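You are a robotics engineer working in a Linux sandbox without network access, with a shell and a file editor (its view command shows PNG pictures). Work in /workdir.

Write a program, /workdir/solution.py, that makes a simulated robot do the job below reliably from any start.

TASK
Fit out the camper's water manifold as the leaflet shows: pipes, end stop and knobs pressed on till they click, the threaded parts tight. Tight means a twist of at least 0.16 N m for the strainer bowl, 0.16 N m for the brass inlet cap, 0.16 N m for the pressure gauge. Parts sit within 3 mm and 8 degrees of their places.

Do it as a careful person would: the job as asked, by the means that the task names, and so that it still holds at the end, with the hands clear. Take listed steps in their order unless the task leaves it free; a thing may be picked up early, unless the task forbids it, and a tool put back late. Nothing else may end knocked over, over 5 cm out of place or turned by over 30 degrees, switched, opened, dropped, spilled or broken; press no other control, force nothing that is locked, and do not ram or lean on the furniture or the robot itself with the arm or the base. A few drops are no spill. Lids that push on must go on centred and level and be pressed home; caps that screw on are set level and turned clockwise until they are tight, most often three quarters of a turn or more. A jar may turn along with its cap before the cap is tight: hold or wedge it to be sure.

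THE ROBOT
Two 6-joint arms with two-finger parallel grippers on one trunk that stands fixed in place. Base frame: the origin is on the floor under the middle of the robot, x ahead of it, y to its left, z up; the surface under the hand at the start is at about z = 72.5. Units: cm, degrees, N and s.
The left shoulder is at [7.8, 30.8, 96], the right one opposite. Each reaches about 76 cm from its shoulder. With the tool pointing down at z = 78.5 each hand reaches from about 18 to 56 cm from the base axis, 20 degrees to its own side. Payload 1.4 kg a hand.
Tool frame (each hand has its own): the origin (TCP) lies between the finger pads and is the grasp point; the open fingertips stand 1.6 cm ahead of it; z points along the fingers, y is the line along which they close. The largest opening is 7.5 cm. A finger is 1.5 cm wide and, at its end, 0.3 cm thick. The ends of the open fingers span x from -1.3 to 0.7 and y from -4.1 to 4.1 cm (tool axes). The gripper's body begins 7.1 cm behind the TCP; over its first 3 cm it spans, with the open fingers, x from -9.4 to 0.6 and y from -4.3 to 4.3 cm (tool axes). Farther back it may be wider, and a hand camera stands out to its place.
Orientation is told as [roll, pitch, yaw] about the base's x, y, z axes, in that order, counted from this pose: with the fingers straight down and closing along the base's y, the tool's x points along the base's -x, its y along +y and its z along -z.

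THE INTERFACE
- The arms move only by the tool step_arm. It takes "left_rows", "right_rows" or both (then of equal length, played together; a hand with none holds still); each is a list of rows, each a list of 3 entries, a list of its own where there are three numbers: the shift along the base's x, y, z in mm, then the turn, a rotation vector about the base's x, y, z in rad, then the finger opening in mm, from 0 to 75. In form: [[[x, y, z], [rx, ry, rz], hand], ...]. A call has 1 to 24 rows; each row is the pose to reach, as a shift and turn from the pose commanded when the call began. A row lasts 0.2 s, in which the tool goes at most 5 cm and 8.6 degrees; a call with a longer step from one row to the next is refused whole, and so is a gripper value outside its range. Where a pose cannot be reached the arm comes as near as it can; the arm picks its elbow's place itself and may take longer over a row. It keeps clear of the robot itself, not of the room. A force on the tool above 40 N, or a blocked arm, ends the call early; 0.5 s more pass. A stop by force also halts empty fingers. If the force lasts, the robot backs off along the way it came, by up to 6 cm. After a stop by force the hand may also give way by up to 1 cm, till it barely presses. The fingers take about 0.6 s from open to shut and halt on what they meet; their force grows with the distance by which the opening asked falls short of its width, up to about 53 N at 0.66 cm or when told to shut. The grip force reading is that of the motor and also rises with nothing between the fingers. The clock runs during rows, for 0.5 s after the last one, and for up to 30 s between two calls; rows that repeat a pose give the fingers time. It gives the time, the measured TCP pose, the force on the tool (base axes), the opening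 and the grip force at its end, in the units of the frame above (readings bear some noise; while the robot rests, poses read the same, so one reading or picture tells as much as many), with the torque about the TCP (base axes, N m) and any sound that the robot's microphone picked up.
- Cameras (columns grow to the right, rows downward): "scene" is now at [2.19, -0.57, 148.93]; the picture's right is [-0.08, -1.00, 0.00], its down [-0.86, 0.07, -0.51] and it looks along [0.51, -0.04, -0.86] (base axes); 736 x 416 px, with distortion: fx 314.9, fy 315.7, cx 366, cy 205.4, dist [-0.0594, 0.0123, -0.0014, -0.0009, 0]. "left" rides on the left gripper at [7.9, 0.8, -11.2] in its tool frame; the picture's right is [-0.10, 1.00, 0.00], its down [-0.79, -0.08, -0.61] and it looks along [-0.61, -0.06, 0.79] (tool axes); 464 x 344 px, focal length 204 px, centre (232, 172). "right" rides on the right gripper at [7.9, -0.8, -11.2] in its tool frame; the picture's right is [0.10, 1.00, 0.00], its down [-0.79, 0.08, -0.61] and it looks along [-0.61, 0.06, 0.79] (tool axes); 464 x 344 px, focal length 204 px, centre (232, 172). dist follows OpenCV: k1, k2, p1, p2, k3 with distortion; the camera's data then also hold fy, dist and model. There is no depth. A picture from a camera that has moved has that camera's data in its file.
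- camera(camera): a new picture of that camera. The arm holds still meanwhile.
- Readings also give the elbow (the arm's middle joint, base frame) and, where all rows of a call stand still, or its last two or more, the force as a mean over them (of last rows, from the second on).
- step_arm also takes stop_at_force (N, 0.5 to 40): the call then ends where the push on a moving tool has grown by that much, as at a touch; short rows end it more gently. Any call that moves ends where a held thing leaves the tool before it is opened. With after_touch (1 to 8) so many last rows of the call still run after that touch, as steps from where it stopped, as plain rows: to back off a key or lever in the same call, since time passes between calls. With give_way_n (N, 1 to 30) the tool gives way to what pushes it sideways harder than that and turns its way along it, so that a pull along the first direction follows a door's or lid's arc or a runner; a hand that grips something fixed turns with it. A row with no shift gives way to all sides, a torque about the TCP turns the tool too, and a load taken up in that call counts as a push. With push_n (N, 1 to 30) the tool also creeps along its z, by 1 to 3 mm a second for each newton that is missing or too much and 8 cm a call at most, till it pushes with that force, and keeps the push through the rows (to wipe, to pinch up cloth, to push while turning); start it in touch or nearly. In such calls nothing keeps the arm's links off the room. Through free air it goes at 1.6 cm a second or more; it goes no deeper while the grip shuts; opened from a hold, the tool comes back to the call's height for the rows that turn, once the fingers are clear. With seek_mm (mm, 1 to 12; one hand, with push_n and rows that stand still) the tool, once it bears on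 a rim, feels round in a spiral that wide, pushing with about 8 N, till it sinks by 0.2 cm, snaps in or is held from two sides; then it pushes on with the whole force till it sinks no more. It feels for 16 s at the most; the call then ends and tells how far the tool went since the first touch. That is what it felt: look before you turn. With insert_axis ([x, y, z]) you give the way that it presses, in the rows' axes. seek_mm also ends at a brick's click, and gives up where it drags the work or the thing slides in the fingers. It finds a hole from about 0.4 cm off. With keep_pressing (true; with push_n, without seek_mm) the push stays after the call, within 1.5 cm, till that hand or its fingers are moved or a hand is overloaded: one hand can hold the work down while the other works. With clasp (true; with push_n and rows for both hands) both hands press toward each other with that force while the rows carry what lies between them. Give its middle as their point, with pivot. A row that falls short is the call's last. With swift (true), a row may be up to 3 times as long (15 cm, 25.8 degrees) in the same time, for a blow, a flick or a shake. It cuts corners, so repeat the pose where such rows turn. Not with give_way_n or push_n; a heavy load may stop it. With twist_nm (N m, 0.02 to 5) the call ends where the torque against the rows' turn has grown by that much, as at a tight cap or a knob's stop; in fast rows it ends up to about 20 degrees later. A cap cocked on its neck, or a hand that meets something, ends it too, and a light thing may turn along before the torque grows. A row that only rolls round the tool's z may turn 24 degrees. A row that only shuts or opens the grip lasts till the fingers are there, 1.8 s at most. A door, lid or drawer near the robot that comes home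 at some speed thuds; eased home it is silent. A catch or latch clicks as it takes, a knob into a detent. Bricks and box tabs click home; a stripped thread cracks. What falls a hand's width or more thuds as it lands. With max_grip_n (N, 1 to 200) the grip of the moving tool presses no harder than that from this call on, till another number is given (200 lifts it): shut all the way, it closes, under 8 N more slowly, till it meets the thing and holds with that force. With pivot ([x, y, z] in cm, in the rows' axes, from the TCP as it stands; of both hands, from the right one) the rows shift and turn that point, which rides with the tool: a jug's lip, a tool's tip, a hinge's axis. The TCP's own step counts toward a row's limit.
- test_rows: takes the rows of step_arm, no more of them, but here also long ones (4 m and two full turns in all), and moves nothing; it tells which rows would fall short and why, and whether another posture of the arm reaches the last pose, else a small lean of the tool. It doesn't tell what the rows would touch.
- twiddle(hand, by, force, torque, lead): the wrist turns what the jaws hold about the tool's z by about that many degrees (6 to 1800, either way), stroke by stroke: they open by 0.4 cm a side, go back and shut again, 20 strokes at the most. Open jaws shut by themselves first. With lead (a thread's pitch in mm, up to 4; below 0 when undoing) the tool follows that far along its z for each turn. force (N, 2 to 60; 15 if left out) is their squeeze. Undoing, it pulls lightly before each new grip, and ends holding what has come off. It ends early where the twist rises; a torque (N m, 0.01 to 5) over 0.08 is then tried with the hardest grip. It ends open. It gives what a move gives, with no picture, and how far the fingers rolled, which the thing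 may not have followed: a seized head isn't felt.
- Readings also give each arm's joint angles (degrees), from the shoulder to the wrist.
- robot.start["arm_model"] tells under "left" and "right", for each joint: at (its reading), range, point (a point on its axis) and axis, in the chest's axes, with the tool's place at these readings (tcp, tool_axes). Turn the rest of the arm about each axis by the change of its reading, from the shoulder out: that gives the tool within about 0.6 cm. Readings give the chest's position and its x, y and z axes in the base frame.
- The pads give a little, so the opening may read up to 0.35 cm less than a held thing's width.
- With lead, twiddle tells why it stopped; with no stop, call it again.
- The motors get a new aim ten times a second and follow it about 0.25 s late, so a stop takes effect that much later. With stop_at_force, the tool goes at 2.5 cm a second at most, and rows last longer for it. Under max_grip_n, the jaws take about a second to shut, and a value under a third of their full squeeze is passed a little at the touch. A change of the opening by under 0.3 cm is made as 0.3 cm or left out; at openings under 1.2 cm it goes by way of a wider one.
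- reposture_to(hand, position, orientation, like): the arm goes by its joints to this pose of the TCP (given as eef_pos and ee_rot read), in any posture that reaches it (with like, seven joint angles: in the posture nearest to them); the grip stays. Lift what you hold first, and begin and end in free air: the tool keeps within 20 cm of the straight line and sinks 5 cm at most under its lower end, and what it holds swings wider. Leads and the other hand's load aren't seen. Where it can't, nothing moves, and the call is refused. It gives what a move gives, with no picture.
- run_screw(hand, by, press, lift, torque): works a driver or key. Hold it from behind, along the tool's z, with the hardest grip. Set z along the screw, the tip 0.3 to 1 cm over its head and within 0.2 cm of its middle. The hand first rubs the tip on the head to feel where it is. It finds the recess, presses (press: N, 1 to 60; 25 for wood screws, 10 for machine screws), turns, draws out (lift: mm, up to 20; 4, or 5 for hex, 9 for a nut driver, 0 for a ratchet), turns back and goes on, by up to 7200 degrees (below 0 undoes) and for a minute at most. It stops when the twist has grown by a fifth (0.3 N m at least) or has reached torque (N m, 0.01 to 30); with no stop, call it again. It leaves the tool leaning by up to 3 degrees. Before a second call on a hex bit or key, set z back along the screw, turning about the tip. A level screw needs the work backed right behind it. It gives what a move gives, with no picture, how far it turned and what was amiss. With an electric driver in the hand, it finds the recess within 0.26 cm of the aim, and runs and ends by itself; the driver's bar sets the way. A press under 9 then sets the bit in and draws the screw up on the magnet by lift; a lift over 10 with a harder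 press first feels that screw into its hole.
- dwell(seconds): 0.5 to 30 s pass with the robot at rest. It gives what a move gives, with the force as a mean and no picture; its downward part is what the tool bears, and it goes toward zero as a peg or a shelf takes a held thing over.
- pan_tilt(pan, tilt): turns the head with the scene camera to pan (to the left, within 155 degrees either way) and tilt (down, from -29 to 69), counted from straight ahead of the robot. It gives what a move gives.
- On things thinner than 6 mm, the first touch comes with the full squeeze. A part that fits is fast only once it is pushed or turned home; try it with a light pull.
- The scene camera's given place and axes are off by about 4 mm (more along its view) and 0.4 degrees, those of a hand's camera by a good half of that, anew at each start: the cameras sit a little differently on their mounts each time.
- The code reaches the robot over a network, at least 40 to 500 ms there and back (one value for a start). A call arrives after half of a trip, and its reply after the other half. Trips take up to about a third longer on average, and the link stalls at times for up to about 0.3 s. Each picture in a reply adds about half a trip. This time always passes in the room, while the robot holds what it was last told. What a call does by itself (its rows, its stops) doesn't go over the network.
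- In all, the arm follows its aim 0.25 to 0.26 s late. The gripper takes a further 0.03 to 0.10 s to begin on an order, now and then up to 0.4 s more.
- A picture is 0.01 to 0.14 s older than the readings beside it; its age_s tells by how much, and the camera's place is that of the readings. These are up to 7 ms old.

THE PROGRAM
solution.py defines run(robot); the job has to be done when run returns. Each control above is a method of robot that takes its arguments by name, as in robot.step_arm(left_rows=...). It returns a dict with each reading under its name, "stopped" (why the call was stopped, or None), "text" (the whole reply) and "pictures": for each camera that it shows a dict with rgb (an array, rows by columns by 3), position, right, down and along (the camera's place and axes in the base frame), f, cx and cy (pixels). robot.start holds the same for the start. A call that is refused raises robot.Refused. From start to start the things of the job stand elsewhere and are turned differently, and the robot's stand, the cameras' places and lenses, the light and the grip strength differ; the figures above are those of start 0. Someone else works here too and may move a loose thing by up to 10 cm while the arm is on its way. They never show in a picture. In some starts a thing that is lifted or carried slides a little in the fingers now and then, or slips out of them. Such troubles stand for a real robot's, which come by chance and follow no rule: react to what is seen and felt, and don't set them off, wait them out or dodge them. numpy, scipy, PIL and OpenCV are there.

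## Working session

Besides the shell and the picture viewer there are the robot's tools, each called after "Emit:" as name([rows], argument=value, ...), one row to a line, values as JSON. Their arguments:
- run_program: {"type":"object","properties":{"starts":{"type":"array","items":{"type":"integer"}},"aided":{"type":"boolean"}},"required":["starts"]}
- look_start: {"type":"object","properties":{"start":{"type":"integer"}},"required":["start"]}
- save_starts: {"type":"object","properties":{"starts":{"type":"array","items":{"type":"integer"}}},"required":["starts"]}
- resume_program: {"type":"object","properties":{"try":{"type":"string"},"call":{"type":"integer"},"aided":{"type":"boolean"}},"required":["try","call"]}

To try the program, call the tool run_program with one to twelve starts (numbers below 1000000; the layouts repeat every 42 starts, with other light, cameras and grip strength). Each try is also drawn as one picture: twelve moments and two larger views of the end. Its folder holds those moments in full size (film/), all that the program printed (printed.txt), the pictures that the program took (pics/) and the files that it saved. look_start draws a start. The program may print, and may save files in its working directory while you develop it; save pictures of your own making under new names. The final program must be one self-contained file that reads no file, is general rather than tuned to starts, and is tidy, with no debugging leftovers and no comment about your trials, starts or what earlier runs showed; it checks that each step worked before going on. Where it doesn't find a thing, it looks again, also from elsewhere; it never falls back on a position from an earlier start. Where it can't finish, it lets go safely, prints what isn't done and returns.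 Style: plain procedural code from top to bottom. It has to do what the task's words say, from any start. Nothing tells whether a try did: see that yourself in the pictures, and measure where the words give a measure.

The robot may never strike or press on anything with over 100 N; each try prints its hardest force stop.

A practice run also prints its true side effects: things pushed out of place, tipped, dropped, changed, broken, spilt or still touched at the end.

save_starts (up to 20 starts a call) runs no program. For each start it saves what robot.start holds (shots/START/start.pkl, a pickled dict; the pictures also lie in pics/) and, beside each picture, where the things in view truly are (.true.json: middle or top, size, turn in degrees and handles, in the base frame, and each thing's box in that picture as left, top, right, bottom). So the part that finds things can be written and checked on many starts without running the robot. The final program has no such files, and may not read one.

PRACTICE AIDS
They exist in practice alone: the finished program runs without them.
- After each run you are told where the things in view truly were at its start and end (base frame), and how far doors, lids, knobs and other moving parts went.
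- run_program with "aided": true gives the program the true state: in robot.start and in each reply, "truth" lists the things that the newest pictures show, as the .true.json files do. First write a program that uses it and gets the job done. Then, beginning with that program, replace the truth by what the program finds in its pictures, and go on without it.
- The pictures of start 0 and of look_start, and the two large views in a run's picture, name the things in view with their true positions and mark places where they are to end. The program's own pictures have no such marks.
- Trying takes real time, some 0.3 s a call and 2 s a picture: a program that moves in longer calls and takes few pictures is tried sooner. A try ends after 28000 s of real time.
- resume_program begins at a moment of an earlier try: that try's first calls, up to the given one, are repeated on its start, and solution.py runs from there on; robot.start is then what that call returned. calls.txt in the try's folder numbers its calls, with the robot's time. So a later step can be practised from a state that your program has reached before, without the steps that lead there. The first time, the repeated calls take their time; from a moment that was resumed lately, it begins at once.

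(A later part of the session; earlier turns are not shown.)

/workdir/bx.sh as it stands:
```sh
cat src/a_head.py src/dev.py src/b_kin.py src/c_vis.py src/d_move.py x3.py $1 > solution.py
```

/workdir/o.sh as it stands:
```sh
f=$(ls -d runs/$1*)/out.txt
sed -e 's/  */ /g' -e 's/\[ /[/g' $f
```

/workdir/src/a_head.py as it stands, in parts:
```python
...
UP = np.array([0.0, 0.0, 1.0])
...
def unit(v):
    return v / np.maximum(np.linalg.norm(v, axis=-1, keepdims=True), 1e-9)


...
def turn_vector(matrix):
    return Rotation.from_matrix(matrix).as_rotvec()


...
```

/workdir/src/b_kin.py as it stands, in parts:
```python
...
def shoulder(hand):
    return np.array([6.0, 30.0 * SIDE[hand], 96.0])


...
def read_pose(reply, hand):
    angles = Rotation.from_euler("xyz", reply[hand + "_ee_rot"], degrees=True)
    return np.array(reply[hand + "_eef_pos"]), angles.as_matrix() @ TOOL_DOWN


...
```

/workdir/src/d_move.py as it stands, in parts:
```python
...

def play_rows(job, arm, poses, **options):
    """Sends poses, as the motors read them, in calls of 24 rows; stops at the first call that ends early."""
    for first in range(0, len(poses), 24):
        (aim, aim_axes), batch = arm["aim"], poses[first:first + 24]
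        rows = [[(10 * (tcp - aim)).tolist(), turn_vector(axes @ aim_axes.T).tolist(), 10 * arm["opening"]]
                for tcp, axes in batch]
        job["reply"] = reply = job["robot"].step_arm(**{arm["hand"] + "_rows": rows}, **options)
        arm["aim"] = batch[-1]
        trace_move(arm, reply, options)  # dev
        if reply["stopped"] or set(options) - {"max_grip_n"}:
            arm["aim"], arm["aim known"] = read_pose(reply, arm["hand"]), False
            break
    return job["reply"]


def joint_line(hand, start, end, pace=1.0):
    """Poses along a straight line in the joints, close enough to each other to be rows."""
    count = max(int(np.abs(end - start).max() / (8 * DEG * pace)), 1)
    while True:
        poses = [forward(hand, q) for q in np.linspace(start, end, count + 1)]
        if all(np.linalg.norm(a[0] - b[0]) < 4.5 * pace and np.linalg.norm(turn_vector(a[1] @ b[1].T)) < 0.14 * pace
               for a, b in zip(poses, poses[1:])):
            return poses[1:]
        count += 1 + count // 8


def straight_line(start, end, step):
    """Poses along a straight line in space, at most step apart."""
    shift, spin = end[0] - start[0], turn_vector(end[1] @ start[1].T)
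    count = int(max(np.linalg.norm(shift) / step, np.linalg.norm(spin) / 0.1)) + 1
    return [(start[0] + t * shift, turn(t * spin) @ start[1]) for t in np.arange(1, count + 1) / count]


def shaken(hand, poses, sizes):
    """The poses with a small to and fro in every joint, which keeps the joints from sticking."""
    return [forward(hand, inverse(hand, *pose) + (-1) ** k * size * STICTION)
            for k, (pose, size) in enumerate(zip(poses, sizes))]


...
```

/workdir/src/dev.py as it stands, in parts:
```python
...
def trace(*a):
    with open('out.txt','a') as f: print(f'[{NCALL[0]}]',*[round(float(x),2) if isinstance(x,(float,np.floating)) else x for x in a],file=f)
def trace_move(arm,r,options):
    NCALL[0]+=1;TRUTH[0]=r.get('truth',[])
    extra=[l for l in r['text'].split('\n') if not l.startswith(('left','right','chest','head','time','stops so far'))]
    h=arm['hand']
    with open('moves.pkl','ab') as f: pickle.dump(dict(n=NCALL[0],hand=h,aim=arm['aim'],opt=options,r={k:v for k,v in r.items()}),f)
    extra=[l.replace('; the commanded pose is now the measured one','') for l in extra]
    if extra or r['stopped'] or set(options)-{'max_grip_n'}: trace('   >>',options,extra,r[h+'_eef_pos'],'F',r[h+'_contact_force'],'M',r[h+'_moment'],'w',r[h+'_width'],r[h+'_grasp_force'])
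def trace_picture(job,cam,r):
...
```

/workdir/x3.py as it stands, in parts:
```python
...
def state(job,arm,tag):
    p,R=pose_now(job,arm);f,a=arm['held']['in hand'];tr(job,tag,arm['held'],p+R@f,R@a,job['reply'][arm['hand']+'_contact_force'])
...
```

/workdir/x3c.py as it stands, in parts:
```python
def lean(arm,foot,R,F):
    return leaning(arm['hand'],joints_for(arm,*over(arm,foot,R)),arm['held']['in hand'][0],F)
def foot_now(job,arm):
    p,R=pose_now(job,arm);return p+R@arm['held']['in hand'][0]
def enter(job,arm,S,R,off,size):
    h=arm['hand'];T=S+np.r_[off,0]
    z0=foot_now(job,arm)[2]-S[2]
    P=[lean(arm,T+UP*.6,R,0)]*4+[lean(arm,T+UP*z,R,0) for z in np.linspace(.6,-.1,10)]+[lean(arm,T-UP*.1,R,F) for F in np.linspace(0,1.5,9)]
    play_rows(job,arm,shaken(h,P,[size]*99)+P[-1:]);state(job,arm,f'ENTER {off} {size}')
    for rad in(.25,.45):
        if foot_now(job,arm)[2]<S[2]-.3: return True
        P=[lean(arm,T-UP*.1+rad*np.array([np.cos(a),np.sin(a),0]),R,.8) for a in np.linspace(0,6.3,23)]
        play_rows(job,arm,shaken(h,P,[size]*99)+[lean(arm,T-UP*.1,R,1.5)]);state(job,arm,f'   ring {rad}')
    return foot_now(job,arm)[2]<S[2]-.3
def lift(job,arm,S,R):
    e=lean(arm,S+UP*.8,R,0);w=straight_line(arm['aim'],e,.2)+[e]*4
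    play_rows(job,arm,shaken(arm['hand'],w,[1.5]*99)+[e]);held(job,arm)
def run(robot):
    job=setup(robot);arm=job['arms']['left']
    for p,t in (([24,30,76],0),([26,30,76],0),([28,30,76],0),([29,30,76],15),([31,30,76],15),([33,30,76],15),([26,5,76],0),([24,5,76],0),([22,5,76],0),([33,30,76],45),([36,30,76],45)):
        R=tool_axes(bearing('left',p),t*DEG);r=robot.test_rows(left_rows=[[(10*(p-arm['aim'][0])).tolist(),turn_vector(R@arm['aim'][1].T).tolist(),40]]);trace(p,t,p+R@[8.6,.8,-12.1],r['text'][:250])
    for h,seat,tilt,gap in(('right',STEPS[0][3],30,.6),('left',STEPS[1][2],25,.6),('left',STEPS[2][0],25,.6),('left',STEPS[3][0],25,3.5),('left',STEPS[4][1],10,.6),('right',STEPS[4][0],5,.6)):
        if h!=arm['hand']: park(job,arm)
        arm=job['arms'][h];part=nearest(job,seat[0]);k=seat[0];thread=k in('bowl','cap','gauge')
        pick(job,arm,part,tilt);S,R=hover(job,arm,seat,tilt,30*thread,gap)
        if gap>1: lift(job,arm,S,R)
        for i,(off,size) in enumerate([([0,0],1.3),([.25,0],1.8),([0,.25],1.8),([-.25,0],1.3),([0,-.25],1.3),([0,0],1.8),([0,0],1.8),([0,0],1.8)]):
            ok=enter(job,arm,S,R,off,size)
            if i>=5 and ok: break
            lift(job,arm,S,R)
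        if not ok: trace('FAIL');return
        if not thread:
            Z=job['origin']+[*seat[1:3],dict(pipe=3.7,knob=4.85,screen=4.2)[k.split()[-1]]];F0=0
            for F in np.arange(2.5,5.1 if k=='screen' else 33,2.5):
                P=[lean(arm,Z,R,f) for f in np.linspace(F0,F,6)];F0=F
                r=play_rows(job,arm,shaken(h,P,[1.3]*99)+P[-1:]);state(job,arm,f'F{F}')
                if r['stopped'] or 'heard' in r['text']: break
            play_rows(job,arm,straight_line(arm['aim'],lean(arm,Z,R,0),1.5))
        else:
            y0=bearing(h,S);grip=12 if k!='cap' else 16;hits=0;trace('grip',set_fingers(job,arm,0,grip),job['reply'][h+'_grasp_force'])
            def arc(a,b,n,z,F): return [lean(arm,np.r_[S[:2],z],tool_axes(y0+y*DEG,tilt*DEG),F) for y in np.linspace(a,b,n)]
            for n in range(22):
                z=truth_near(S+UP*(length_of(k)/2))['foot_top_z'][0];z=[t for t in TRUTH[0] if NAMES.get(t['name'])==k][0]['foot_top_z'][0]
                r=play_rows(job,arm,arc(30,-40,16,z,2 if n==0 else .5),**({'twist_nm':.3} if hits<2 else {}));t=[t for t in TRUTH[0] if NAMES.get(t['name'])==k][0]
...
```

```bash
cd /workdir && python - <<'E'
s=open('x3c.py').read()
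a=s.index('def enter');b=s.index('def lift')
s=s[:a]+'''def enter(job,arm,S,R,off,size,deep,twist=0):
    h=arm['hand'];T=S+np.r_[off,0];out=unit((S-shoulder(h))*[1,1,0]);side=np.cross(UP,out)
    P=[lean(arm,T+UP*.6,R,0)]*3+[lean(arm,T+UP*z-out*.1+side*np.clip(-z*.6,0,.4)*np.sin(i*1.05),R,0) for i,z in enumerate(np.linspace(.6,-deep,20))]
    play_rows(job,arm,shaken(h,P,[size]*99)+[lean(arm,T-UP*deep,R,0)]);state(job,arm,f'ENTER {off} {size}')
    return foot_now(job,arm)[2]<S[2]-(.3 if arm['held']['kind']!='bowl' else .16)
'''+s[b:]
a=s.index('    for p,t in');b=s.index('    for h,seat,tilt,gap')
s=s[:a]+s[b:]
s=s.replace("ok=enter(job,arm,S,R,off,size)","ok=enter(job,arm,S,R,off,size,.7 if thread else 1.1)")
s=s.replace("[([0,0],1.3),([.25,0],1.8),([0,.25],1.8),([-.25,0],1.3),([0,-.25],1.3),([0,0],1.8),([0,0],1.8),([0,0],1.8)]","[([0,0],1.5),([.2,0],1.5),([0,.2],1.5),([-.2,0],1.5),([0,-.2],1.5)]*3")
s=s.replace("if i>=5 and ok: break","if (i>=5 or thread) and ok: break")
open('x3c.py','w').write(s)
E
sh bx.sh x3c.py
```

```text
(no output)
```

Emit:
run_program(starts=[0], aided=true)

```text
start 0: the program crashed; ended at 574 s after 214 calls; force stops 0; side effects: none; picture: runs/011_start0/film.png
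truly, at the start (base frame, cm): strainer screen middle [57.3, 30.2, 74.3], turned -94.0 degrees; blue pipe middle [41.6, -29.5, 76.3], turned -91.0 degrees; blue valve knob middle [42.0, 17.3, 73.6], turned 163.0 degrees; blue pipe middle [47.0, -29.5, 76.3], turned -91.0 degrees; blue valve knob middle [43.2, 26.9, 73.6], turned -168.0 degrees; red pipe middle [41.5, -36.1, 76.3], turned -91.0 degrees; red valve knob middle [35.1, 10.2, 73.6], turned 39.0 degrees; red pipe middle [46.9, -36.1, 76.3], turned -91.0 degrees; red valve knob middle [48.9, 23.5, 73.6], turned -159.0 degrees; strainer bowl middle [56.9, 16.8, 74.7], turned -18.0 degrees; brass inlet cap middle [33.6, -6.8, 73.2], turned -131.0 degrees; pressure gauge middle [34.3, -27.0, 74.2], turned 2.0 degrees; parts board middle [47.0, -32.8, 73.5], turned -91.0 degrees; manifold panel middle [49.3, -7.0, 75.4], turned -90.0 degrees
truly, at the end (base frame, cm): strainer screen middle [52.9, 4.8, 78.5], turned -124.0 degrees; blue pipe middle [41.6, -29.4, 76.3], turned -91.0 degrees; blue valve knob middle [45.5, -6.2, 78.4], turned 132.0 degrees; blue pipe middle [47.0, -29.5, 76.3], turned -91.0 degrees; blue valve knob middle [43.2, 26.9, 73.6], turned -168.0 degrees; red pipe middle [53.3, -15.6, 79.4], turned -63.0 degrees; red valve knob middle [35.1, 10.2, 73.6], turned 39.0 degrees; red pipe middle [46.9, -36.1, 76.3], turned -91.0 degrees; red valve knob middle [48.9, 23.5, 73.6], turned -159.0 degrees; end stop middle [62.0, -34.5, 73.5], turned 26.0 degrees; strainer bowl middle [53.0, 4.8, 79.4], turned -141.0 degrees; brass inlet cap middle [33.6, -6.8, 73.2], turned -131.0 degrees; pressure gauge middle [34.3, -27.0, 74.2], turned 2.0 degrees; manifold panel middle [49.4, -7.0, 75.4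], turned -90.0 degrees; leaflet middle [78.6, -14.2, 85.8], turned -97.0 degrees; pump head middle [37.5, -70.0, 75.0], turned -90.0 degrees
Traceback (most recent call last):
  File "solution.py", line 770, in run
    play_rows(job,arm,shaken(h,P,np.r_[[1.5]*12,np.linspace(2,.8,9),0]));set_fingers(job,arm,0,grip)
    ~~~~~~~~~^^^^^^^^^^^^^^^^^^^^^^^^^^^^^^^^^^^^^^^^^^^^^^^^^^^^^^^^^^^
  File "solution.py", line 580, in play_rows
    job["reply"] = reply = job["robot"].step_arm(**{arm["hand"] + "_rows": rows}, **options)
                           ~~~~~~~~~~~~~~~~~~~~~^^^^^^^^^^^^^^^^^^^^^^^^^^^^^^^^^^^^^^^^^^^^
Refused: row 3 steps farther than a row can; nothing moved
```

```bash
cd /workdir && sh o.sh 011 | grep -v "settle\|locate\|held\|see\|lens\|in hand" | sed -e 's/\(red\|blue\) //' -e 's/ yaw .*//' -e 's/ax \[[^]]*\]//' -e 's/err mm//' -e 's/the torque against/TQ/' | cut -c1-230
```

```text
[9] [0.46 -1.69 -0.53 -1.14 -0.5 4.69 0.11 0.25 0.49] [-0.39 0.11 0.02]
[17] [0.26 -1.74 -0.22 -1.98 -0.67 0.71 0.11 0.28 0.5 ] [-0.32 0.08 0.23]
[39] ENTER [0, 0] 1.5 pipe foot [4.21 -8.54 5.25]  [-3.5, -1.7, 2.6] |  [0.7 0.4 -1. ] tilt 3 77.8
[42] ENTER [0.2, 0] 1.5 pipe foot [4.63 -8.4 5.36]  [0.5, 0.2, 1.5] |  [0.7 -0.3 -0.9] tilt 3 77.9
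[45] ENTER [0, 0.2] 1.5 pipe foot [4.25 -8.28 5.32]  [-1.1, 0.2, 2.2] |  [-0. 1. -0.3] tilt 3 77.8
[48] ENTER [-0.2, 0] 1.5 pipe foot [4.08 -8.56 5.15]  [-2.5, -0.2, 0.5] |  [0.3 0.2 -1. ] tilt 3 77.7
[51] ENTER [0, -0.2] 1.5 pipe foot [3.95 -8.73 4.68]  [0.3, 0.6, -0.6] |  [1.3 -0.5 -0.7] tilt 3 77.2
[54] ENTER [0, 0] 1.5 pipe foot [4.46 -8.55 5.31]  [-2.6, -0.4, 0.9] |  [1. -0.7 -0.4] tilt 3 77.8
[57] ENTER [0.2, 0] 1.5 pipe foot [4.52 -8.61 5.28]  [-4.2, -1.6, 2.4] |  [0.6 -1.2 -0.7] tilt 3 77.8
[60] ENTER [0, 0.2] 1.5 pipe foot [4.39 -8.38 5.27]  [-2.5, -0.8, 0.9] |  [0.4 1. -0.8] tilt 3 77.8
[63] ENTER [-0.2, 0] 1.5 pipe foot [3.87 -8.58 4.86]  [-1.8, -0.2, -0.1] |  [0.3 1. -0.9] tilt 3 77.4
[64] F2.5 pipe foot [3.89 -8.61 3.7 ]  [1.3, 0.4, 1.1] |  [-0.1 0.9 -0.5] tilt 2 76.2
[65] F5.0 pipe foot [3.83 -8.63 3.58]  [-0.6, 0.0, 4.3] |  [-0.5 0.6 -1.7] tilt 2 76.2
[66] F7.5 pipe foot [3.78 -8.63 3.5 ]  [-1.5, -0.7, 7.4] |  [-1. 0.8 -2.5] tilt 2 76.2
[67] F10.0 pipe foot [3.75 -8.7 3.47]  [-2.5, -0.4, 9.5] |  [-1.3 0.1 -2.8] tilt 2 76.2
[68] F12.5 pipe foot [3.63 -8.71 3.37]  [-3.0, -0.2, 11.9] |  [-2.4 0. -3.8] tilt 2 76.2
[69] F15.0 pipe foot [3.56 -8.79 3.33]  [0.7, -0.1, 14.3] |  [-3. -0.8 -4.2] tilt 2 76.2
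[70] F17.5 pipe foot [3.48 -8.83 3.28]  [-0.7, 0.1, 15.2] |  [-3.8 -1.2 -3.7] tilt 3 76.2
[71] F20.0 pipe foot [3.42 -8.83 3.18]  [-1.1, 0.0, 17.2] |  [-4.3 -1.1 -4.7] tilt 2 76.2
[72] >> {} ['heard: snap'] [52.26, -16.09, 81.08] F [1.8, -0.1, 20.1] M [-0.07, 0.16, -0.02] w 1.45 53.3
[72] F22.5 pipe foot [3.17 -8.9 2.94]  [1.8, -0.1, 20.1] |  [-6.4 -1.7 -7.2] tilt 2 76.1
[76] END pipe foot [4.06 -8.58 3.58]  0.82 146 |  [0.6 0.1 -0.7] tilt 0 76.1
[82] MOVED
[103] ENTER [0, 0] 1.5 knob foot [-3.43 0.42 5.83]  [0.9, 0.1, 0.6] |  [-0.4 1.4 0.1] tilt 1 78.3
[106] ENTER [0.2, 0] 1.5 knob foot [-3.19 0.43 5.79]  [1.7, -1.9, 0.7] |  [-0.1 0.4 -0.3] tilt 1 78.3
[109] ENTER [0, 0.2] 1.5 knob foot [-3.47 0.6 5.72]  [-2.4, 3.1, 2.3] |  [0.2 0.2 -1. ] tilt 1 78.3
[112] ENTER [-0.2, 0] 1.5 knob foot [-3.63 0.43 5.81]  [1.4, -2.4, 1.2] |  [-1.4 0.5 -0.2] tilt 0 78.3
[115] ENTER [0, -0.2] 1.5 knob foot [-3.51 0.17 5.86]  [1.3, -1.9, 0.5] |  [-0.3 0.8 0.3] tilt 0 78.3
[118] ENTER [0, 0] 1.5 knob foot [-3.51 0.4 5.75]  [1.9, -3.3, 0.9] |  [0.7 1.2 -0.8] tilt 1 78.3
[121] ENTER [0.2, 0] 1.5 knob foot [-3.24 0.46 5.77]  [1.0, -0.4, 0.6] |  [0.4 0.8 -0.6] tilt 0 78.3
[124] ENTER [0, 0.2] 1.5 knob foot [-3.47 0.79 5.64]  [-3.4, 2.8, 2.9] |  [1.1 1. -1.9] tilt 1 78.2
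[127] ENTER [-0.2, 0] 1.5 knob foot [-3.85 0.72 5.31]  [-4.3, 3.9, -0.3] |  [-0.6 -0.7 -1.1] tilt 2 77.8
[128] F2.5 knob foot [-3.88 0.79 4.84]  [-2.9, 2.1, 1.7] |  [-0.8 -0.1 -1.9] tilt 2 77.4
[129] F5.0 knob foot [-3.87 0.85 4.78]  [-3.2, 3.7, 2.3] |  [-0.7 0.5 -1.4] tilt 2 77.4
[130] F7.5 knob foot [-3.89 0.88 4.7 ]  [-1.7, 2.3, 6.3] |  [-0.8 0.8 -2.2] tilt 2 77.4
[131] F10.0 knob foot [-3.98 0.84 4.67]  [-1.4, 0.6, 7.9] |  [-1.7 0.4 -2.5] tilt 1 77.4
[132] F12.5 knob foot [-4.06 0.88 4.6 ]  [-0.2, 0.1, 11.2] |  [-2.4 0.8 -3.2] tilt 1 77.4
[133] F15.0 knob foot [-4.17 0.9 4.53]  [-0.5, -0.1, 14.5] |  [-3.6 2. -4. ] tilt 1 77.4
[134] F17.5 knob foot [-4.2 0.99 4.45]  [-1.4, 2.0, 14.9] |  [-3.8 2.9 -4.8] tilt 0 77.4
[135] F20.0 knob foot [-4.29 0.94 4.4 ]  [-1.7, 0.9, 19.1] |  [-4.7 2.3 -5.2] tilt 0 77.4
[136] >> {} ['heard: snap'] [44.97, -5.78, 79.58] F [-1.5, 0.5, 19.7] M [-0.19, -0.11, 0.04] w 2.83 52.4
[136] F22.5 knob foot [-4.35 1.04 4.23]  [-1.5, 0.5, 19.7] |  [-5.2 2.3 -5.9] tilt 0 77.3
[140] END knob foot [-3.88 0.73 4.81]  0.56 97 |  [-0.4 -0.3 -0.2] tilt 0 77.3
[161] ENTER [0, 0] 1.5 screen foot [3.69 11.78 5.2 ]  [-0.1, -0.6, 0.2] |  [-0.2 0.8 -0.4] tilt 1 77.6
[164] ENTER [0.2, 0] 1.5 screen foot [4.07 11.71 5.26]  [-4.1, 3.2, 0.6] |  [2.4 -1.8 -1.8] tilt 2 77.8
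[167] ENTER [0, 0.2] 1.5 screen foot [3.93 11.86 5.26]  [2.5, -0.6, 1.7] |  [4. -1.3 -1.7] tilt 2 77.9
[170] ENTER [-0.2, 0] 1.5 screen foot [3.74 11.59 5.44]  [1.9, -1.6, 0.3] |  [3. -3. -2.] tilt 2 78.0
[173] ENTER [0, -0.2] 1.5 screen foot [3.86 11.51 5.17]  [-4.0, 2.3, -0.5] |  [3.3 -3.8 -2.7] tilt 2 77.8
[176] ENTER [0, 0] 1.5 screen foot [3.93 11.68 5.19]  [-3.3, 2.4, 0.9] |  [4. -1.1 -2.4] tilt 2 77.8
[177] F2.5 screen foot [3.96 11.72 4.48]  [2.6, -2.1, 0.6] |  [4.3 -0.7 -1.6] tilt 2 77.1
[178] F5.0 screen foot [3.88 11.67 4. ]  [-2.7, 0.6, 1.2] |  [3.6 -1.2 -2.4] tilt 2 76.7
[182] END screen foot [3.44 11.95 4.22]  0.74 153 |  [-0.5 1.3 -0.2] tilt 0 76.7
[206] ENTER [0, 0] 1.5 bowl foot [3.61 11.83 4.84]  [-8.8, 4.6, -0.9] |  [-1. 0.4 -0.1] tilt 0 77.3
[207] grip 4.65 13.6
[208] >> {'twist_nm': 0.3} [] [53.21, 5.0, 81.2] F [-4.3, 1.4, -0.6] M [-0.03, 0.26, 0.11] w 4.65 13.2
[208] turn 0 -72.0 0 77.3 [53.0, 4.8, 79.5] hand -38.94 dz [-0. -0.04 0.02] M [-0.03, 0.26, 0.11]
[212] >> {'twist_nm': 0.3} [] [53.04, 5.33, 80.55] F [-6.1, 3.0, -0.1] M [-0.05, 0.15, 0.13] w 4.55 14.2
[212] turn 1 -140.0 0 77.2 [53.0, 4.8, 79.4] hand -39.92 dz [-0.25 0.35 -0.65] M [-0.05, 0.15, 0.13]
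```

```bash
cd /workdir && python - <<'E'
s=open('x3c.py').read()
a=s.index('def enter');b=s.index('def lift')
s=s[:a]+'''def enter(job,arm,S,R,off,size,deep,twist=0):
    h=arm['hand'];T=S+np.r_[off,0];out=unit((S-shoulder(h))*[1,1,0]);side=np.cross(UP,out);B=np.array([out,side,UP])
    P=[lean(arm,T+UP*z,R,0) for z in np.r_[[.6]*3,np.linspace(.6,-.15,12),[-.15]*3]]
    play_rows(job,arm,shaken(h,P,[size]*99)+P[-1:]);corr=np.zeros(3);log=[]
    for i in range(14):
        f=foot_now(job,arm);log.append(str((10*B@(f-S)).round().astype(int)))
        if f[2]<S[2]-dict(pipe=.8,knob=.5,screen=.8,bowl=.16,cap=.3,gauge=.3)[arm['held']['kind'].split()[-1]]: break
        want=T+(0.04*max(i-1,0)**.7*2)*(np.cos(i*1.3)*out+np.sin(i*1.3)*side)
        if i: corr+=.7*(last-f)*[1,1,0]
        last=want
        e=lean(arm,np.r_[(want+corr)[:2],min(f[2],S[2])-.15],R,1.)
        play_rows(job,arm,shaken(h,[e]*8,[size]*99)+[e])
    trace(arm['held']['kind'],off,size,i,*log)
    return i<13
'''+s[b:]
s=s.replace("[([0,0],1.5),([.2,0],1.5),([0,.2],1.5),([-.2,0],1.5),([0,-.2],1.5)]*3","[([0,0],1.5),([.2,0],2),([0,.2],1.5),([-.2,0],2),([0,-.2],1.5),([0,0],2)]*3")
s=s.replace("if (i>=5 or thread) and ok: break","if (i>=5 or thread) and ok: state(job,arm,'in');break")
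s=s.replace(";state(job,arm,f'F{F}')","")
open('x3c.py','w').write(s)
s=open('src/d_move.py').read()
a=s.index('def play_rows');b=s.index('def joint_line')
s=s[:a]+'''def play_rows(job, arm, poses, **options):
    """Sends poses, as the motors read them, in calls of 24 rows; stops at the first call that ends early."""
    poses = [pose for start, end in zip([arm["aim"]] + poses, poses) for pose in straight_line(start, end)]
    for first in range(0, len(poses), 24):
        (aim, aim_axes), batch = arm["aim"], poses[first:first + 24]
        rows = [[(10 * (tcp - aim)).tolist(), turn_vector(axes @ aim_axes.T).tolist(), 10 * arm["opening"]]
                for tcp, axes in batch]
        job["reply"] = reply = job["robot"].step_arm(**{arm["hand"] + "_rows": rows}, **options)
        arm["aim"] = batch[-1]
        trace_move(arm, reply, options)  # dev
        if reply["stopped"]:
            arm["aim"], arm["aim known"] = read_pose(reply, arm["hand"]), False
            break
    return job["reply"]


'''+s[b:]
s=s.replace("def straight_line(start, end, step):","def straight_line(start, end, step=4.5):").replace("np.linalg.norm(spin) / 0.1)","np.linalg.norm(spin) / 0.14)")
open('src/d_move.py','w').write(s)
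s=open('src/dev.py').read()
s=s.replace("set(options)-{'max_grip_n'}","set(options)-{'max_grip_n','twist_nm'}").replace("'; the commanded pose is now the measured one',''","'; the commanded pose is now the measured one',' C=M'")
open('src/dev.py','w').write(s)
E
sh bx.sh x3c.py
```

```text
(no output)
```

Emit:
run_program(starts=[0], aided=true)

```text
start 0: the program ran to its end; ended at 2243 s after 850 calls; force stops 0; side effects: wm gauge is still touched; picture: runs/012_start0/film.png
truly, at the start (base frame, cm): strainer screen middle [57.3, 30.2, 74.3], turned -94.0 degrees; blue pipe middle [41.6, -29.5, 76.3], turned -91.0 degrees; blue valve knob middle [42.0, 17.3, 73.6], turned 163.0 degrees; blue pipe middle [47.0, -29.5, 76.3], turned -91.0 degrees; blue valve knob middle [43.2, 26.9, 73.6], turned -168.0 degrees; red pipe middle [41.5, -36.1, 76.3], turned -91.0 degrees; red valve knob middle [35.1, 10.2, 73.6], turned 39.0 degrees; red pipe middle [46.9, -36.1, 76.3], turned -91.0 degrees; red valve knob middle [48.9, 23.5, 73.6], turned -159.0 degrees; strainer bowl middle [56.9, 16.8, 74.7], turned -18.0 degrees; brass inlet cap middle [33.6, -6.8, 73.2], turned -131.0 degrees; pressure gauge middle [34.3, -27.0, 74.2], turned 2.0 degrees; parts board middle [47.0, -32.8, 73.5], turned -91.0 degrees; manifold panel middle [49.3, -7.0, 75.4], turned -90.0 degrees
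truly, at the end (base frame, cm): strainer screen middle [52.9, 4.5, 78.5], turned -127.0 degrees; blue pipe middle [41.6, -29.4, 76.3], turned -91.0 degrees; blue valve knob middle [45.6, -6.5, 78.4], turned 142.0 degrees; blue pipe middle [47.0, -29.5, 76.3], turned -91.0 degrees; blue valve knob middle [43.2, 26.9, 73.6], turned -168.0 degrees; red pipe middle [53.5, -15.8, 79.4], turned -63.0 degrees; red valve knob middle [35.1, 10.2, 73.6], turned 39.0 degrees; red pipe middle [46.9, -36.1, 76.3], turned -91.0 degrees; red valve knob middle [48.9, 23.5, 73.6], turned -159.0 degrees; end stop middle [62.0, -34.5, 73.5], turned 26.0 degrees; strainer bowl middle [52.9, 4.6, 78.9], turned -1.0 degrees; brass inlet cap middle [45.1, 4.5, 77.5], turned -74.0 degrees; pressure gauge middle [45.8, -21.3, 79.7], turned 33.0 degrees; parts board middle [46.9, -32.8, 73.5], turned -91.0 degrees; manifold panel middle [49.5, -7.3, 75.4], turned -89.0 degrees; leaflet middle [78.6, -14.2, 85.8], turned -97.0 degrees
```

```bash
cd /workdir && sh o.sh 012 | grep -v "settle\|locate\|held \(red\|blue\)\|see\|lens\|in hand" | sed -e 's/\(red\|blue\) //' -e 's/ yaw .*//' -e 's/err mm//' | cut -c1-230
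```

```text
[9] [0.54 -1.7 -0.54 -1.13 -0.49 4.54 0.11 0.25 0.49] [-0.4 0.07 0. ]
[17] [0.34 -1.79 -0.41 -1.79 -0.69 0.6 0.14 0.25 0.5 ] [-0.37 0.02 0.18]
[43] pipe [0, 0] 1.5 4 [1 -1 0] [-1 0 -3] [-1 0 -6] [-1 1 -8] [-1 0 -10]
[48] pipe [0.2, 0] 2 2 [4 -1 0] [-1 0 -5] [-1 0 -12]
[56] pipe [0, 0.2] 1.5 5 [2 3 1] [0 1 -3] [0 1 -3] [-1 1 -5] [-1 1 -8] [-1 1 -12]
[63] pipe [-0.2, 0] 2 4 [0 2 1] [-2 0 -2] [-1 1 -6] [-1 -1 -8] [-1 -1 -10]
[71] pipe [0, -0.2] 1.5 5 [1 -1 2] [-2 -1 -2] [-1 -1 -3] [-1 -1 -6] [-1 -2 -8] [-1 -2 -11]
[76] pipe [0, 0] 2 2 [-1 -1 -1] [-1 0 -5] [-1 1 -8]
[76] in pipe foot [3.9 -8.57 4.56] ax [0.1 -0. ] [2.6, -0.3, 0.3] |  [1.1 1.2 -0.9] tilt 3 77.1
[85] >> {} ['heard: snap'] [52.11, -16.14, 81.07] F [1.1, 0.6, 20.3] M [-0.12, 0.17, -0.01] w 1.45 53.1
[89] END pipe foot [4.08 -8.59 3.59] ax [-0.5 0.1] 0.8 144 |  [0.5 0.1 -0.6] tilt 0 76.1
[115] knob [0, 0] 1.5 4 [2 0 4] [-2 0 -1] [0 0 -2] [0 0 -4] [-1 0 -6]
[121] knob [0.2, 0] 2 3 [2 0 0] [-1 1 -3] [0 1 -4] [-1 1 -8]
[128] knob [0, 0.2] 1.5 4 [1 2 4] [-1 1 0] [-1 1 -1] [-1 2 -2] [0 0 -5]
[138] knob [-0.2, 0] 2 7 [0 -3 3] [-1 -3 0] [-2 -1 1] [-2 -1 1] [-3 -1 1] [0 -1 -2] [0 0 -3] [0 0 -7]
[144] knob [0, -0.2] 1.5 3 [2 -1 3] [1 -1 -1] [0 -1 -2] [-1 -1 -7]
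[149] knob [0, 0] 2 2 [1 0 0] [-1 1 -3] [0 1 -6]
[149] in knob foot [-3.78 0.89 5.06] ax [0. -0.] [1.6, -0.7, 0.4] |  [1.2 0.9 -0.7] tilt 2 77.6
[159] >> {} ['heard: snap'] [44.94, -5.57, 79.49] F [0.3, -0.6, 23.2] M [-0.04, -0.19, 0.01] w 2.83 53.4
[163] END knob foot [-3.89 0.91 4.88] ax [0.1 0.6] 0.53 92 |  [-0.9 1.3 0.6] tilt 0 77.3
[176] held screen foot [3.56 11.77 6.96] ax [0.6 -0.6] 0.68 149 moved [0.23 0.27 -0.7 ] |  [-0.2 0.6 0.2] tilt 0 79.4
[180] held screen foot [3.89 11.6 6.19] ax [-4.4 2.6] 0.72 145 moved [-4.16 -0.12 1.83] |  [1.5 -1.2 0.5] tilt 1 78.6
[182] held screen foot [3.72 11.71 6.18] ax [0.8 -0.9] 0.67 135 moved [-0.51 0.34 1.75] |  [3.4 -1.2 -1.5] tilt 4 78.7
[186] screen [0, 0] 1.5 3 [3 0 0] [2 0 -2] [3 0 -5] [3 -1 -9]
[188] held screen foot [3.37 12.09 6.06] ax [0.6 -0.2] 0.66 131 moved [0.46 -0.08 -0.6 ] |  [2.9 -1.2 -0.8] tilt 3 78.5
[192] screen [0.2, 0] 2 3 [3 0 1] [2 0 -4] [2 1 -6] [2 1 -11]
[194] held screen foot [3.35 11.99 5.72] ax [0.2 0.4] 0.69 135 moved [-0.3 -0.2 0. ] |  [2.5 -1. -1.2] tilt 3 78.2
[203] screen [0, 0.2] 1.5 8 [1 2 3] [-2 1 -1] [-2 1 -1] [0 2 -1] [1 1 -3] [2 1 -4] [2 1 -4] [2 1 -8] [1 1 -10]
[205] held screen foot [3.58 11.97 6.55] ax [0. 0.] 0.65 134 moved [0.7 0.04 -0.78] |  [2.8 -0.3 0.2] tilt 3 79.0
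[210] screen [-0.2, 0] 2 4 [0 -1 2] [0 -2 -1] [0 1 -3] [1 -1 -7] [1 -1 -9]
[212] held screen foot [3.47 11.9 6.8 ] ax [0.7 -0.2] 0.66 142 moved [2.88 -0.2 -3.14] |  [-0.1 0.9 1.7] tilt 2 79.1
[216] screen [0, -0.2] 1.5 3 [2 -2 3] [-1 -1 -1] [0 -2 -6] [-1 -1 -10]
[218] held screen foot [3.83 11.69 5.58] ax [-1.3 0.9] 0.76 148 moved [-4.18 -0.21 4.12] |  [3.9 -1.9 -0.5] tilt 2 78.1
[222] screen [0, 0] 2 3 [2 -1 1] [1 -1 -2] [2 0 -5] [2 0 -10]
[222] in screen foot [3.79 11.73 4.62] ax [-0.8 0.7] [-2.1, 0.7, -1.0] |  [3.6 -1.5 -1.2] tilt 2 77.2
[228] END screen foot [3.44 11.98 4.24] ax [0.2 -1.1] 0.56 115 |  [0.5 0.5 0. ] tilt 0 76.7
[242] held bowl foot [3.7 11.76 9.33] ax [-1.1 0.6] 0.66 217 moved [-0.39 -0.18 0.06] |  [0.6 -0.2 -0.2] tilt 0 81.7
[245] held bowl foot [3.63 11.76 8.7 ] ax [-0.8 -0.1] 0.72 249 moved [-0.25 0.04 0.24] |  [1. -0.4 0.4] tilt 1 81.1
[249] held bowl foot [3.5 11.99 8.37] ax [1.3 -0.2] 0.71 246 moved [0.35 0.05 -0.23] |  [0.4 -0.2 0.2] tilt 2 80.7
[251] held bowl foot [3.73 11.79 6.08] ax [-0.6 0.3] 0.59 204 moved [-0.03 -0.06 -0.11] |  [0.1 -0. 0.3] tilt 1 78.5
[253] bowl [0, 0] 1.5 1 [2 -1 2] [-1 0 -2]
[253] in bowl foot [3.54 11.82 4.85] ax [0.2 0. ] [-5.6, 4.1, -1.4] |  [0.5 0.2 0. ] tilt 0 77.3
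[254] grip 4.65 13.4
[255] turn 0 -71.0 0 77.3 [52.8, 4.8, 79.5] hand -39.27 dz [-0.03 0.06 -0.04] M [-0.12, 0.1, 0.09]
[260] turn 1 -140.0 0 77.2 [52.8, 4.8, 79.4] hand -39.51 dz [0.11 0.02 0.13] M [0.0, -0.01, 0.09]
[265] turn 2 151.0 0 77.2 [52.8, 4.8, 79.4] hand -39.45 dz [0.09 -0.12 0.36] M [-0.07, 0.07, 0.09]
[270] turn 3 82.0 0 77.2 [52.8, 4.8, 79.4] hand -39.19 dz [0.13 -0.24 0.17] M [-0.1, 0.05, 0.09]
[275] turn 4 12.0 0 77.1 [52.8, 4.8, 79.3] hand -39.75 dz [0.16 -0.14 0.11] M [-0.02, -0.07, 0.1]
[280] turn 5 -58.0 0 77.1 [52.8, 4.8, 79.3] hand -39.25 dz [0.1 0.01 0.21] M [-0.02, 0.1, 0.08]
[285] turn 6 -127.0 0 77.0 [52.8, 4.8, 79.2] hand -39.19 dz [0.09 -0.15 0.16] M [-0.13, 0.21, 0.12]
[290] turn 7 164.0 0 77.0 [52.8, 4.8, 79.2] hand -39.35 dz [0.16 -0.21 0.3 ] M [-0.08, 0.19, 0.08]
[295] turn 8 94.0 0 77.0 [52.8, 4.8, 79.2] hand -39.39 dz [0.14 -0.09 0.27] M [0.01, 0.07, 0.07]
[300] turn 9 25.0 0 76.9 [52.8, 4.8, 79.1] hand -39.37 dz [0.1 0. -0.13] M [0.03, 0.18, 0.09]
[305] turn 10 -43.0 0 76.9 [52.8, 4.8, 79.1] hand -39.09 dz [0.11 -0.09 0.2 ] M [-0.08, 0.08, 0.04]
[310] turn 11 -113.0 0 76.8 [52.8, 4.8, 79.0] hand -39.33 dz [0.12 -0.1 0.32] M [-0.03, 0.09, 0.09]
[315] turn 12 178.0 0 76.8 [52.8, 4.8, 79.0] hand -39.29 dz [0.09 -0.06 0.27] M [-0.08, 0.11, 0.09]
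[320] turn 13 108.0 0 76.8 [52.8, 4.8, 79.0] hand -39.49 dz [0.12 -0.09 0.25] M [-0.08, 0.11, 0.1]
[325] turn 14 39.0 0 76.7 [52.8, 4.8, 78.9] hand -39.69 dz [0.14 -0.12 0.39] M [-0.04, -0.04, 0.09]
[330] turn 15 -1.0 0 76.7 [52.8, 4.8, 78.9] hand -38.19 dz [0.29 -0.47 0.28] M [-0.03, -0.04, 0.41]
[335] turn 16 -1.0 0 76.7 [52.8, 4.8, 78.9] hand -38.49 dz [0.17 -0.24 0.15] M [-0.04, -0.08, 0.28]
[340] turn 17 -1.0 0 76.7 [52.8, 4.8, 78.9] hand -38.27 dz [-0.22 0.29 0.16] M [-0.01, -0.01, 0.29]
[345] turn 18 -1.0 0 76.7 [52.9, 4.8, 78.9] hand -38.56 dz [0.28 -0.4 0.11] M [-0.04, -0.07, 0.26]
[350] turn 19 -1.0 0 76.7 [52.9, 4.8, 78.9] hand -38.76 dz [0.36 -0.52 0.01] M [-0.1, 0.05, 0.2]
[355] turn 20 -1.0 0 76.7 [52.9, 4.8, 78.9] hand -38.51 dz [0.29 -0.42 0.1 ] M [-0.16, 0.1, 0.25]
[360] turn 21 -2.0 0 76.7 [52.9, 4.8, 78.9] hand -38.09 dz [-0.08 0.16 0.18] M [-0.08, 0.01, 0.29]
[367] END bowl foot [3.61 11.79 4.27] ax [-2.5 0.3] 0.87 292 |  [-0.8 -1. 0.2] tilt 0 76.7
[380] held cap foot [-4.5 11.78 6.62] ax [0.7 0.1] 0.8 90 moved [1.25 0.04 -2.01] |  [-1.9 -0.2 2.5] tilt 0 78.8
[382] held cap foot [-4.15 11.86 5.76] ax [1.5 0.1] 0.94 102 moved [-0.01 -0.06 1.09] |  [-1.3 -0.4 2. ] tilt 0 78.1
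[386] held cap foot [-4.07 11.7 6.18] ax [-1.1 0.3] 0.77 86 moved [0.14 0.24 -1.12] |  [-1.8 0. 2.1] tilt 1 78.4
[401] cap [0, 0] 1.5 13 [3 0 3] [2 0 2] [1 -1 2] [-2 0 0] [-2 0 0] [-2 -1 -2] [-2 0 -2] [-2 0 -1] [-2 0 -1] [-2 -1 -2] [-2 -1 -2] [-2 0 -1] [-2 1 -2] [-2 1 -2]
[403] held cap foot [-4.35 11.86 5. ] ax [1.2 0.1] 0.96 102 moved [-0.59 -0.24 1.84] |  [-1.4 -0.4 0.4] tilt 0 77.4
[410] cap [0.2, 0] 2 6 [4 1 1] [3 0 1] [2 1 1] [1 1 1] [-1 1 -1] [0 0 -2] [0 1 -3]
[410] in cap foot [-4.14 11.88 4.97] ax [1.1 -0.5] [-5.4, 2.6, -0.6] |  [-0.3 0.7 1.1] tilt 0 77.4
[411] grip 3.2 17.4
[412] turn 0 -149.0 0 77.3 [45.2, 4.8, 78.1] hand -39.17 dz [0.03 0.05 0.03] M [-0.03, -0.08, 0.1]
[417] turn 1 142.0 0 77.3 [45.2, 4.8, 78.0] hand -39.17 dz [0.06 -0.17 0.43] M [-0.06, 0.09, 0.05]
[422] turn 2 73.0 0 77.2 [45.2, 4.8, 78.0] hand -39.17 dz [0.07 -0.05 0.44] M [0.04, 0.09, 0.09]
[427] turn 3 5.0 0 77.2 [45.2, 4.8, 78.0] hand -38.93 dz [0.16 -0.13 0.44] M [0.01, 0.02, 0.05]
[432] turn 4 -64.0 0 77.2 [45.2, 4.8, 77.9] hand -39.25 dz [-0.01 0.04 0.22] M [-0.05, -0.04, 0.1]
[437] turn 5 -133.0 0 77.1 [45.2, 4.8, 77.9] hand -39.07 dz [0.09 -0.06 0.27] M [0.02, -0.08, 0.07]
[442] turn 6 157.0 0 77.1 [45.2, 4.8, 77.8] hand -39.19 dz [0.05 -0.01 0.55] M [-0.01, -0.1, 0.05]
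[447] turn 7 89.0 0 77.0 [45.2, 4.8, 77.8] hand -38.99 dz [0.01 -0.04 0.5 ] M [-0.02, 0.01, 0.08]
[452] turn 8 21.0 0 77.0 [45.2, 4.8, 77.7] hand -39.19 dz [0.05 -0.07 0.4 ] M [0.0, -0.03, 0.11]
[457] turn 9 -48.0 0 76.9 [45.2, 4.8, 77.7] hand -39.09 dz [0.04 -0.11 0.41] M [-0.02, -0.04, 0.06]
[462] turn 10 -117.0 0 76.9 [45.2, 4.8, 77.7] hand -39.09 dz [0.04 -0.05 0.41] M [0.06, -0.09, 0.08]
[467] turn 11 174.0 0 76.9 [45.2, 4.8, 77.6] hand -39.19 dz [0.03 -0.03 0.35] M [0.0, -0.06, 0.04]
[472] turn 12 105.0 0 76.8 [45.2, 4.8, 77.6] hand -39.41 dz [0.01 -0.05 0.31] M [0.02, -0.1, 0.07]
[477] turn 13 36.0 0 76.8 [45.2, 4.8, 77.5] hand -39.07 dz [0.01 -0.08 0.32] M [-0.01, -0.04, 0.05]
[482] turn 14 -32.0 0 76.7 [45.2, 4.8, 77.5] hand -39.05 dz [0.14 -0.09 0.31] M [0.02, 0.04, 0.09]
[487] turn 15 -68.0 0 76.7 [45.2, 4.8, 77.5] hand -38.71 dz [0.12 -0.34 0.38] M [0.0, -0.08, 0.15]
[492] turn 16 -71.0 0 76.7 [45.2, 4.8, 77.5] hand -39.1 dz [0.32 -0.68 0.29] M [-0.03, 0.02, 0.07]
[497] turn 17 -72.0 0 76.7 [45.2, 4.8, 77.5] hand -39.95 dz [0.62 -1.36 0.38] M [0.03, 0.01, 0.09]
[502] turn 18 -73.0 0 76.7 [45.2, 4.8, 77.5] hand -38.19 dz [0.14 -0.37 0.27] M [0.0, 0.0, 0.22]
[507] turn 19 -74.0 0 76.7 [45.2, 4.8, 77.5] hand -39.7 dz [0.55 -1.25 0.35] M [0.0, -0.03, 0.13]
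[512] turn 20 -74.0 0 76.7 [45.2, 4.8, 77.5] hand -38.3 dz [0.26 -0.57 0.24] M [-0.01, 0.01, 0.21]
[517] turn 21 -75.0 0 76.7 [45.2, 4.8, 77.5] hand -40.61 dz [0.68 -1.74 0.35] M [0.02, -0.01, 0.03]
[524] END cap foot [-4.34 11.84 4.43] ax [1. -0.8] 0.81 153 |  [-2.3 0.3 1.6] tilt 0 76.7
[538] held gauge foot [-4.28 -14.34 7.5 ] ax [-0.2 -0.6] 0.62 124 moved [3.91 -0.18 -4.65] |  [-2.9 -2.5 4.7] tilt 1 79.5
[542] held gauge foot [-3.97 -13.95 6.31] ax [0.4 -0.1] 0.64 129 moved [0.2 0.06 -0.22] |  [-2.5 -2.6 4.8] tilt 1 78.3
[544] held gauge foot [-3.83 -14.1 6.4 ] ax [0.1 0.3] 0.61 124 moved [0.42 -0.23 -0.54] |  [-2.3 -2.9 5.7] tilt 1 78.3
[559] gauge [0, 0] 1.5 13 [1 -1 5] [1 -1 5] [1 0 5] [1 0 5] [1 -1 5] [1 -1 5] [1 0 5] [1 1 5] [1 1 5] [1 -1 5] [1 -2 5] [1 0 5] [1 1 5] [1 1 5]
[561] held gauge foot [-3.81 -14.03 6.6 ] ax [-0.6 -0.4] 0.62 128 moved [-0.14 -0.01 -0.07] |  [-2.3 -2.5 5.7] tilt 1 78.5
[576] gauge [0.2, 0] 2 13 [5 -1 5] [5 -1 5] [5 -1 5] [4 -1 5] [4 -1 5] [4 -2 5] [4 0 5] [3 0 5] [0 0 5] [-1 0 5] [-1 -1 6] [0 0 5] [0 1 5] [0 0 5]
[578] held gauge foot [-3.8 -14.03 6.74] ax [-0. 0.1] 0.61 129 moved [0.06 -0.04 -0.06] |  [-3. -3.2 6.1] tilt 1 78.6
[593] gauge [0, 0.2] 1.5 13 [5 2 5] [4 1 5] [4 1 5] [3 2 5] [2 1 5] [2 1 5] [2 2 5] [1 2 5] [0 3 5] [0 1 5] [-2 0 5] [-2 2 5] [-2 3 5] [-2 2 5]
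[595] held gauge foot [-3.78 -13.94 6.69] ax [-0.3 0.1] 0.58 124 moved [0.12 -0.06 -0.12] |  [-2.9 -3.3 5.6] tilt 0 78.6
[610] gauge [-0.2, 0] 2 13 [-1 -1 6] [-1 0 6] [0 0 5] [-1 -1 5] [-1 0 5] [-1 1 5] [-1 0 5] [-1 1 5] [-1 1 5] [-2 0 5] [-2 -1 5] [-1 1 5] [-2 2 5] [-3 1 5]
[612] held gauge foot [-3.64 -14.06 6.7 ] ax [-0.6 -0.1] 0.58 123 moved [0.09 -0.23 -0.06] |  [-2.6 -3.6 6.7] tilt 1 78.5
[627] gauge [0, -0.2] 1.5 13 [2 -2 6] [2 -3 6] [2 -3 6] [2 -2 6] [2 -2 6] [2 -3 6] [1 -2 6] [1 -1 5] [-1 -1 6] [-5 -3 5] [-5 -4 3] [-5 -3 3] [-5 -1 3] [-5 -1 3]
[629] held gauge foot [-4.18 -14.39 6.16] ax [-0.7 0.3] 0.7 150 moved [-0.73 -0.23 0.27] |  [-1. -2.9 7.3] tilt 0 78.0
[644] gauge [0, 0] 2 13 [2 -2 6] [2 -1 6] [2 -1 6] [2 -1 6] [2 -1 6] [1 -2 6] [2 -1 6] [1 1 6] [0 0 6] [0 0 6] [0 -1 6] [0 1 6] [0 2 6] [-1 2 6]
[646] held gauge foot [-3.54 -13.95 6.85] ax [-0.7 0.1] 0.58 127 moved [0.24 -0.05 -0.27] |  [-1.6 -3.5 7.2] tilt 1 78.6
[661] gauge [0, 0] 1.5 13 [4 0 6] [4 -1 7] [3 -1 6] [3 0 7] [2 -1 7] [2 0 7] [2 -1 6] [1 1 7] [0 0 7] [-1 -1 6] [0 -2 7] [0 0 6] [0 1 6] [-1 0 6]
[663] held gauge foot [-3.69 -14. 6.66] ax [-0.4 -0.2] 0.55 118 moved [-0.49 0.17 0.59] |  [-1. -3.1 6.3] tilt 1 78.5
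[678] gauge [0.2, 0] 2 13 [4 -2 6] [4 -3 6] [4 -1 6] [4 -1 6] [3 -1 6] [4 -2 6] [3 -1 6] [3 0 7] [3 0 6] [2 -1 6] [3 -2 6] [2 0 6] [2 0 6] [2 1 6]
[680] held gauge foot [-3.59 -14.13 6.54] ax [-0.5 0.1] 0.56 121 moved [0.31 -0.08 -0.36] |  [-1.1 -3.2 7.1] tilt 1 78.3
[695] gauge [0, 0.2] 1.5 13 [2 1 6] [2 0 6] [2 1 6] [2 1 6] [2 1 6] [2 1 6] [2 1 6] [2 3 6] [1 3 6] [1 1 7] [1 0 6] [1 2 7] [1 3 7] [-1 4 7]
[697] held gauge foot [-3.83 -14.07 6.75] ax [-0.1 -0.1] 0.58 126 moved [-0.17 0.06 0.21] |  [-1.3 -2.7 7.2] tilt 1 78.6
[712] gauge [-0.2, 0] 2 13 [0 0 6] [0 0 6] [-1 -1 6] [-1 0 6] [-1 0 6] [-1 -2 6] [-1 0 6] [-1 1 6] [-1 1 6] [-2 -1 6] [-1 0 6] [-1 1 6] [-2 2 6] [-2 2 6]
[714] held gauge foot [-4.1 -14.42 6.2 ] ax [-0.6 0.5] 0.67 142 moved [-0.13 -0.27 0.01] |  [-1.1 -3. 7.7] tilt 0 78.0
[729] gauge [0, -0.2] 1.5 13 [-2 -5 4] [-2 -5 4] [-2 -4 3] [-2 -3 4] [-2 -3 4] [-2 -4 4] [-2 -3 4] [-2 -3 4] [-2 -3 4] [-2 -3 4] [-2 -3 4] [-2 -3 4] [-2 -3 4] [-2 -3 4]
[731] held gauge foot [-4.02 -14.42 6.2 ] ax [-0.6 0.5] 0.69 145 moved [-0.85 -0.04 -0.09] |  [-2.4 -2.1 7.7] tilt 0 78.0
[746] gauge [0, 0] 2 13 [-1 -4 4] [-1 -5 3] [-1 -4 3] [-1 -4 3] [-1 -3 3] [-1 -3 3] [-1 -3 4] [-1 -3 3] [-1 -3 3] [-1 -3 3] [-1 -3 3] [-1 -3 4] [-1 -2 4] [-1 -3 4]
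[748] held gauge foot [-3.9 -14.45 6.13] ax [-0.4 1.2] 0.63 128 moved [-0.65 0.16 0.41] |  [-3.2 -2.1 7. ] tilt 0 78.0
[763] gauge [0, 0] 1.5 13 [1 -5 3] [0 -4 3] [1 -3 3] [1 -3 3] [1 -3 3] [1 -3 3] [0 -2 3] [0 -2 3] [0 -2 3] [0 -2 3] [-1 -2 3] [-1 -1 3] [-1 -1 3] [-3 -1 3]
[765] held gauge foot [-3.97 -14.45 6.16] ax [-0.3 1. ] 0.69 138 moved [-0.49 0.23 0.19] |  [-2.8 -1.2 7.3] tilt 0 78.0
[780] gauge [0.2, 0] 2 13 [-1 -5 3] [-1 -4 3] [-1 -3 3] [-1 -2 3] [-1 -2 3] [-1 -3 3] [-1 -2 3] [-1 -2 3] [-1 -2 3] [-1 -2 3] [-1 -3 3] [0 -3 3] [0 -2 3] [0 -2 3]
[782] held gauge foot [-3.78 -14.43 6.07] ax [-0.2 1.3] 0.7 138 moved [-0.33 -0.23 0.47] |  [-2.9 -0.9 6.4] tilt 0 78.0
[797] gauge [0, 0.2] 1.5 13 [0 -4 2] [0 -4 2] [0 -3 2] [-1 -3 2] [-1 -3 2] [0 -2 2] [0 -2 2] [-1 -2 2] [-2 0 2] [-2 0 2] [-2 0 2] [-1 0 2] [-2 0 2] [-2 0 3]
[799] held gauge foot [-3.82 -14.37 5.71] ax [-0.1 2.5] 0.77 144 moved [-1.25 -0.13 3.72] |  [-2.3 -2. 2.8] tilt 0 78.0
[814] gauge [-0.2, 0] 2 13 [-1 -3 -1] [0 -3 -2] [0 -2 -1] [-1 -2 -1] [-1 -1 -1] [-1 -1 -2] [-1 -1 -2] [-1 0 -1] [-1 0 -1] [-2 0 -1] [-2 0 -1] [-1 0 -1] [-2 0 -1] [-4 1 -1]
[816] held gauge foot [-3.81 -14.43 5.8 ] ax [0.2 2.4] 0.82 155 moved [0.63 -0.23 0.08] |  [-3. -0.6 2.7] tilt 0 78.0
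[831] gauge [0, -0.2] 1.5 13 [0 -4 -1] [0 -4 -1] [0 -4 -1] [0 -2 -1] [0 -4 -1] [0 -4 -1] [0 -3 -1] [1 -2 -1] [1 -1 -1] [0 -3 -1] [0 -3 -1] [0 -2 -1] [0 -1 -1] [0 -1 -1]
[833] held gauge foot [-3.82 -14.47 6.11] ax [0.8 1.5] 0.57 116 moved [1.52 0.1 -2.6 ] |  [-4. -1.2 5.8] tilt 1 78.1
[848] gauge [0, 0] 2 13 [-1 -4 1] [0 -4 1] [-1 -3 1] [-1 -3 1] [-1 -3 1] [0 -2 1] [0 -2 1] [-1 -2 1] [-1 -2 1] [-1 -2 1] [-1 -2 1] [0 -2 1] [0 -2 1] [-1 -1 1]
[850] held gauge foot [-3.9 -14.46 6.08] ax [-0.3 1.1] 0.61 124 moved [0. 0.2 -0.84] |  [-4.1 -1.2 6.5] tilt 0 78.0
[850] FAIL
```

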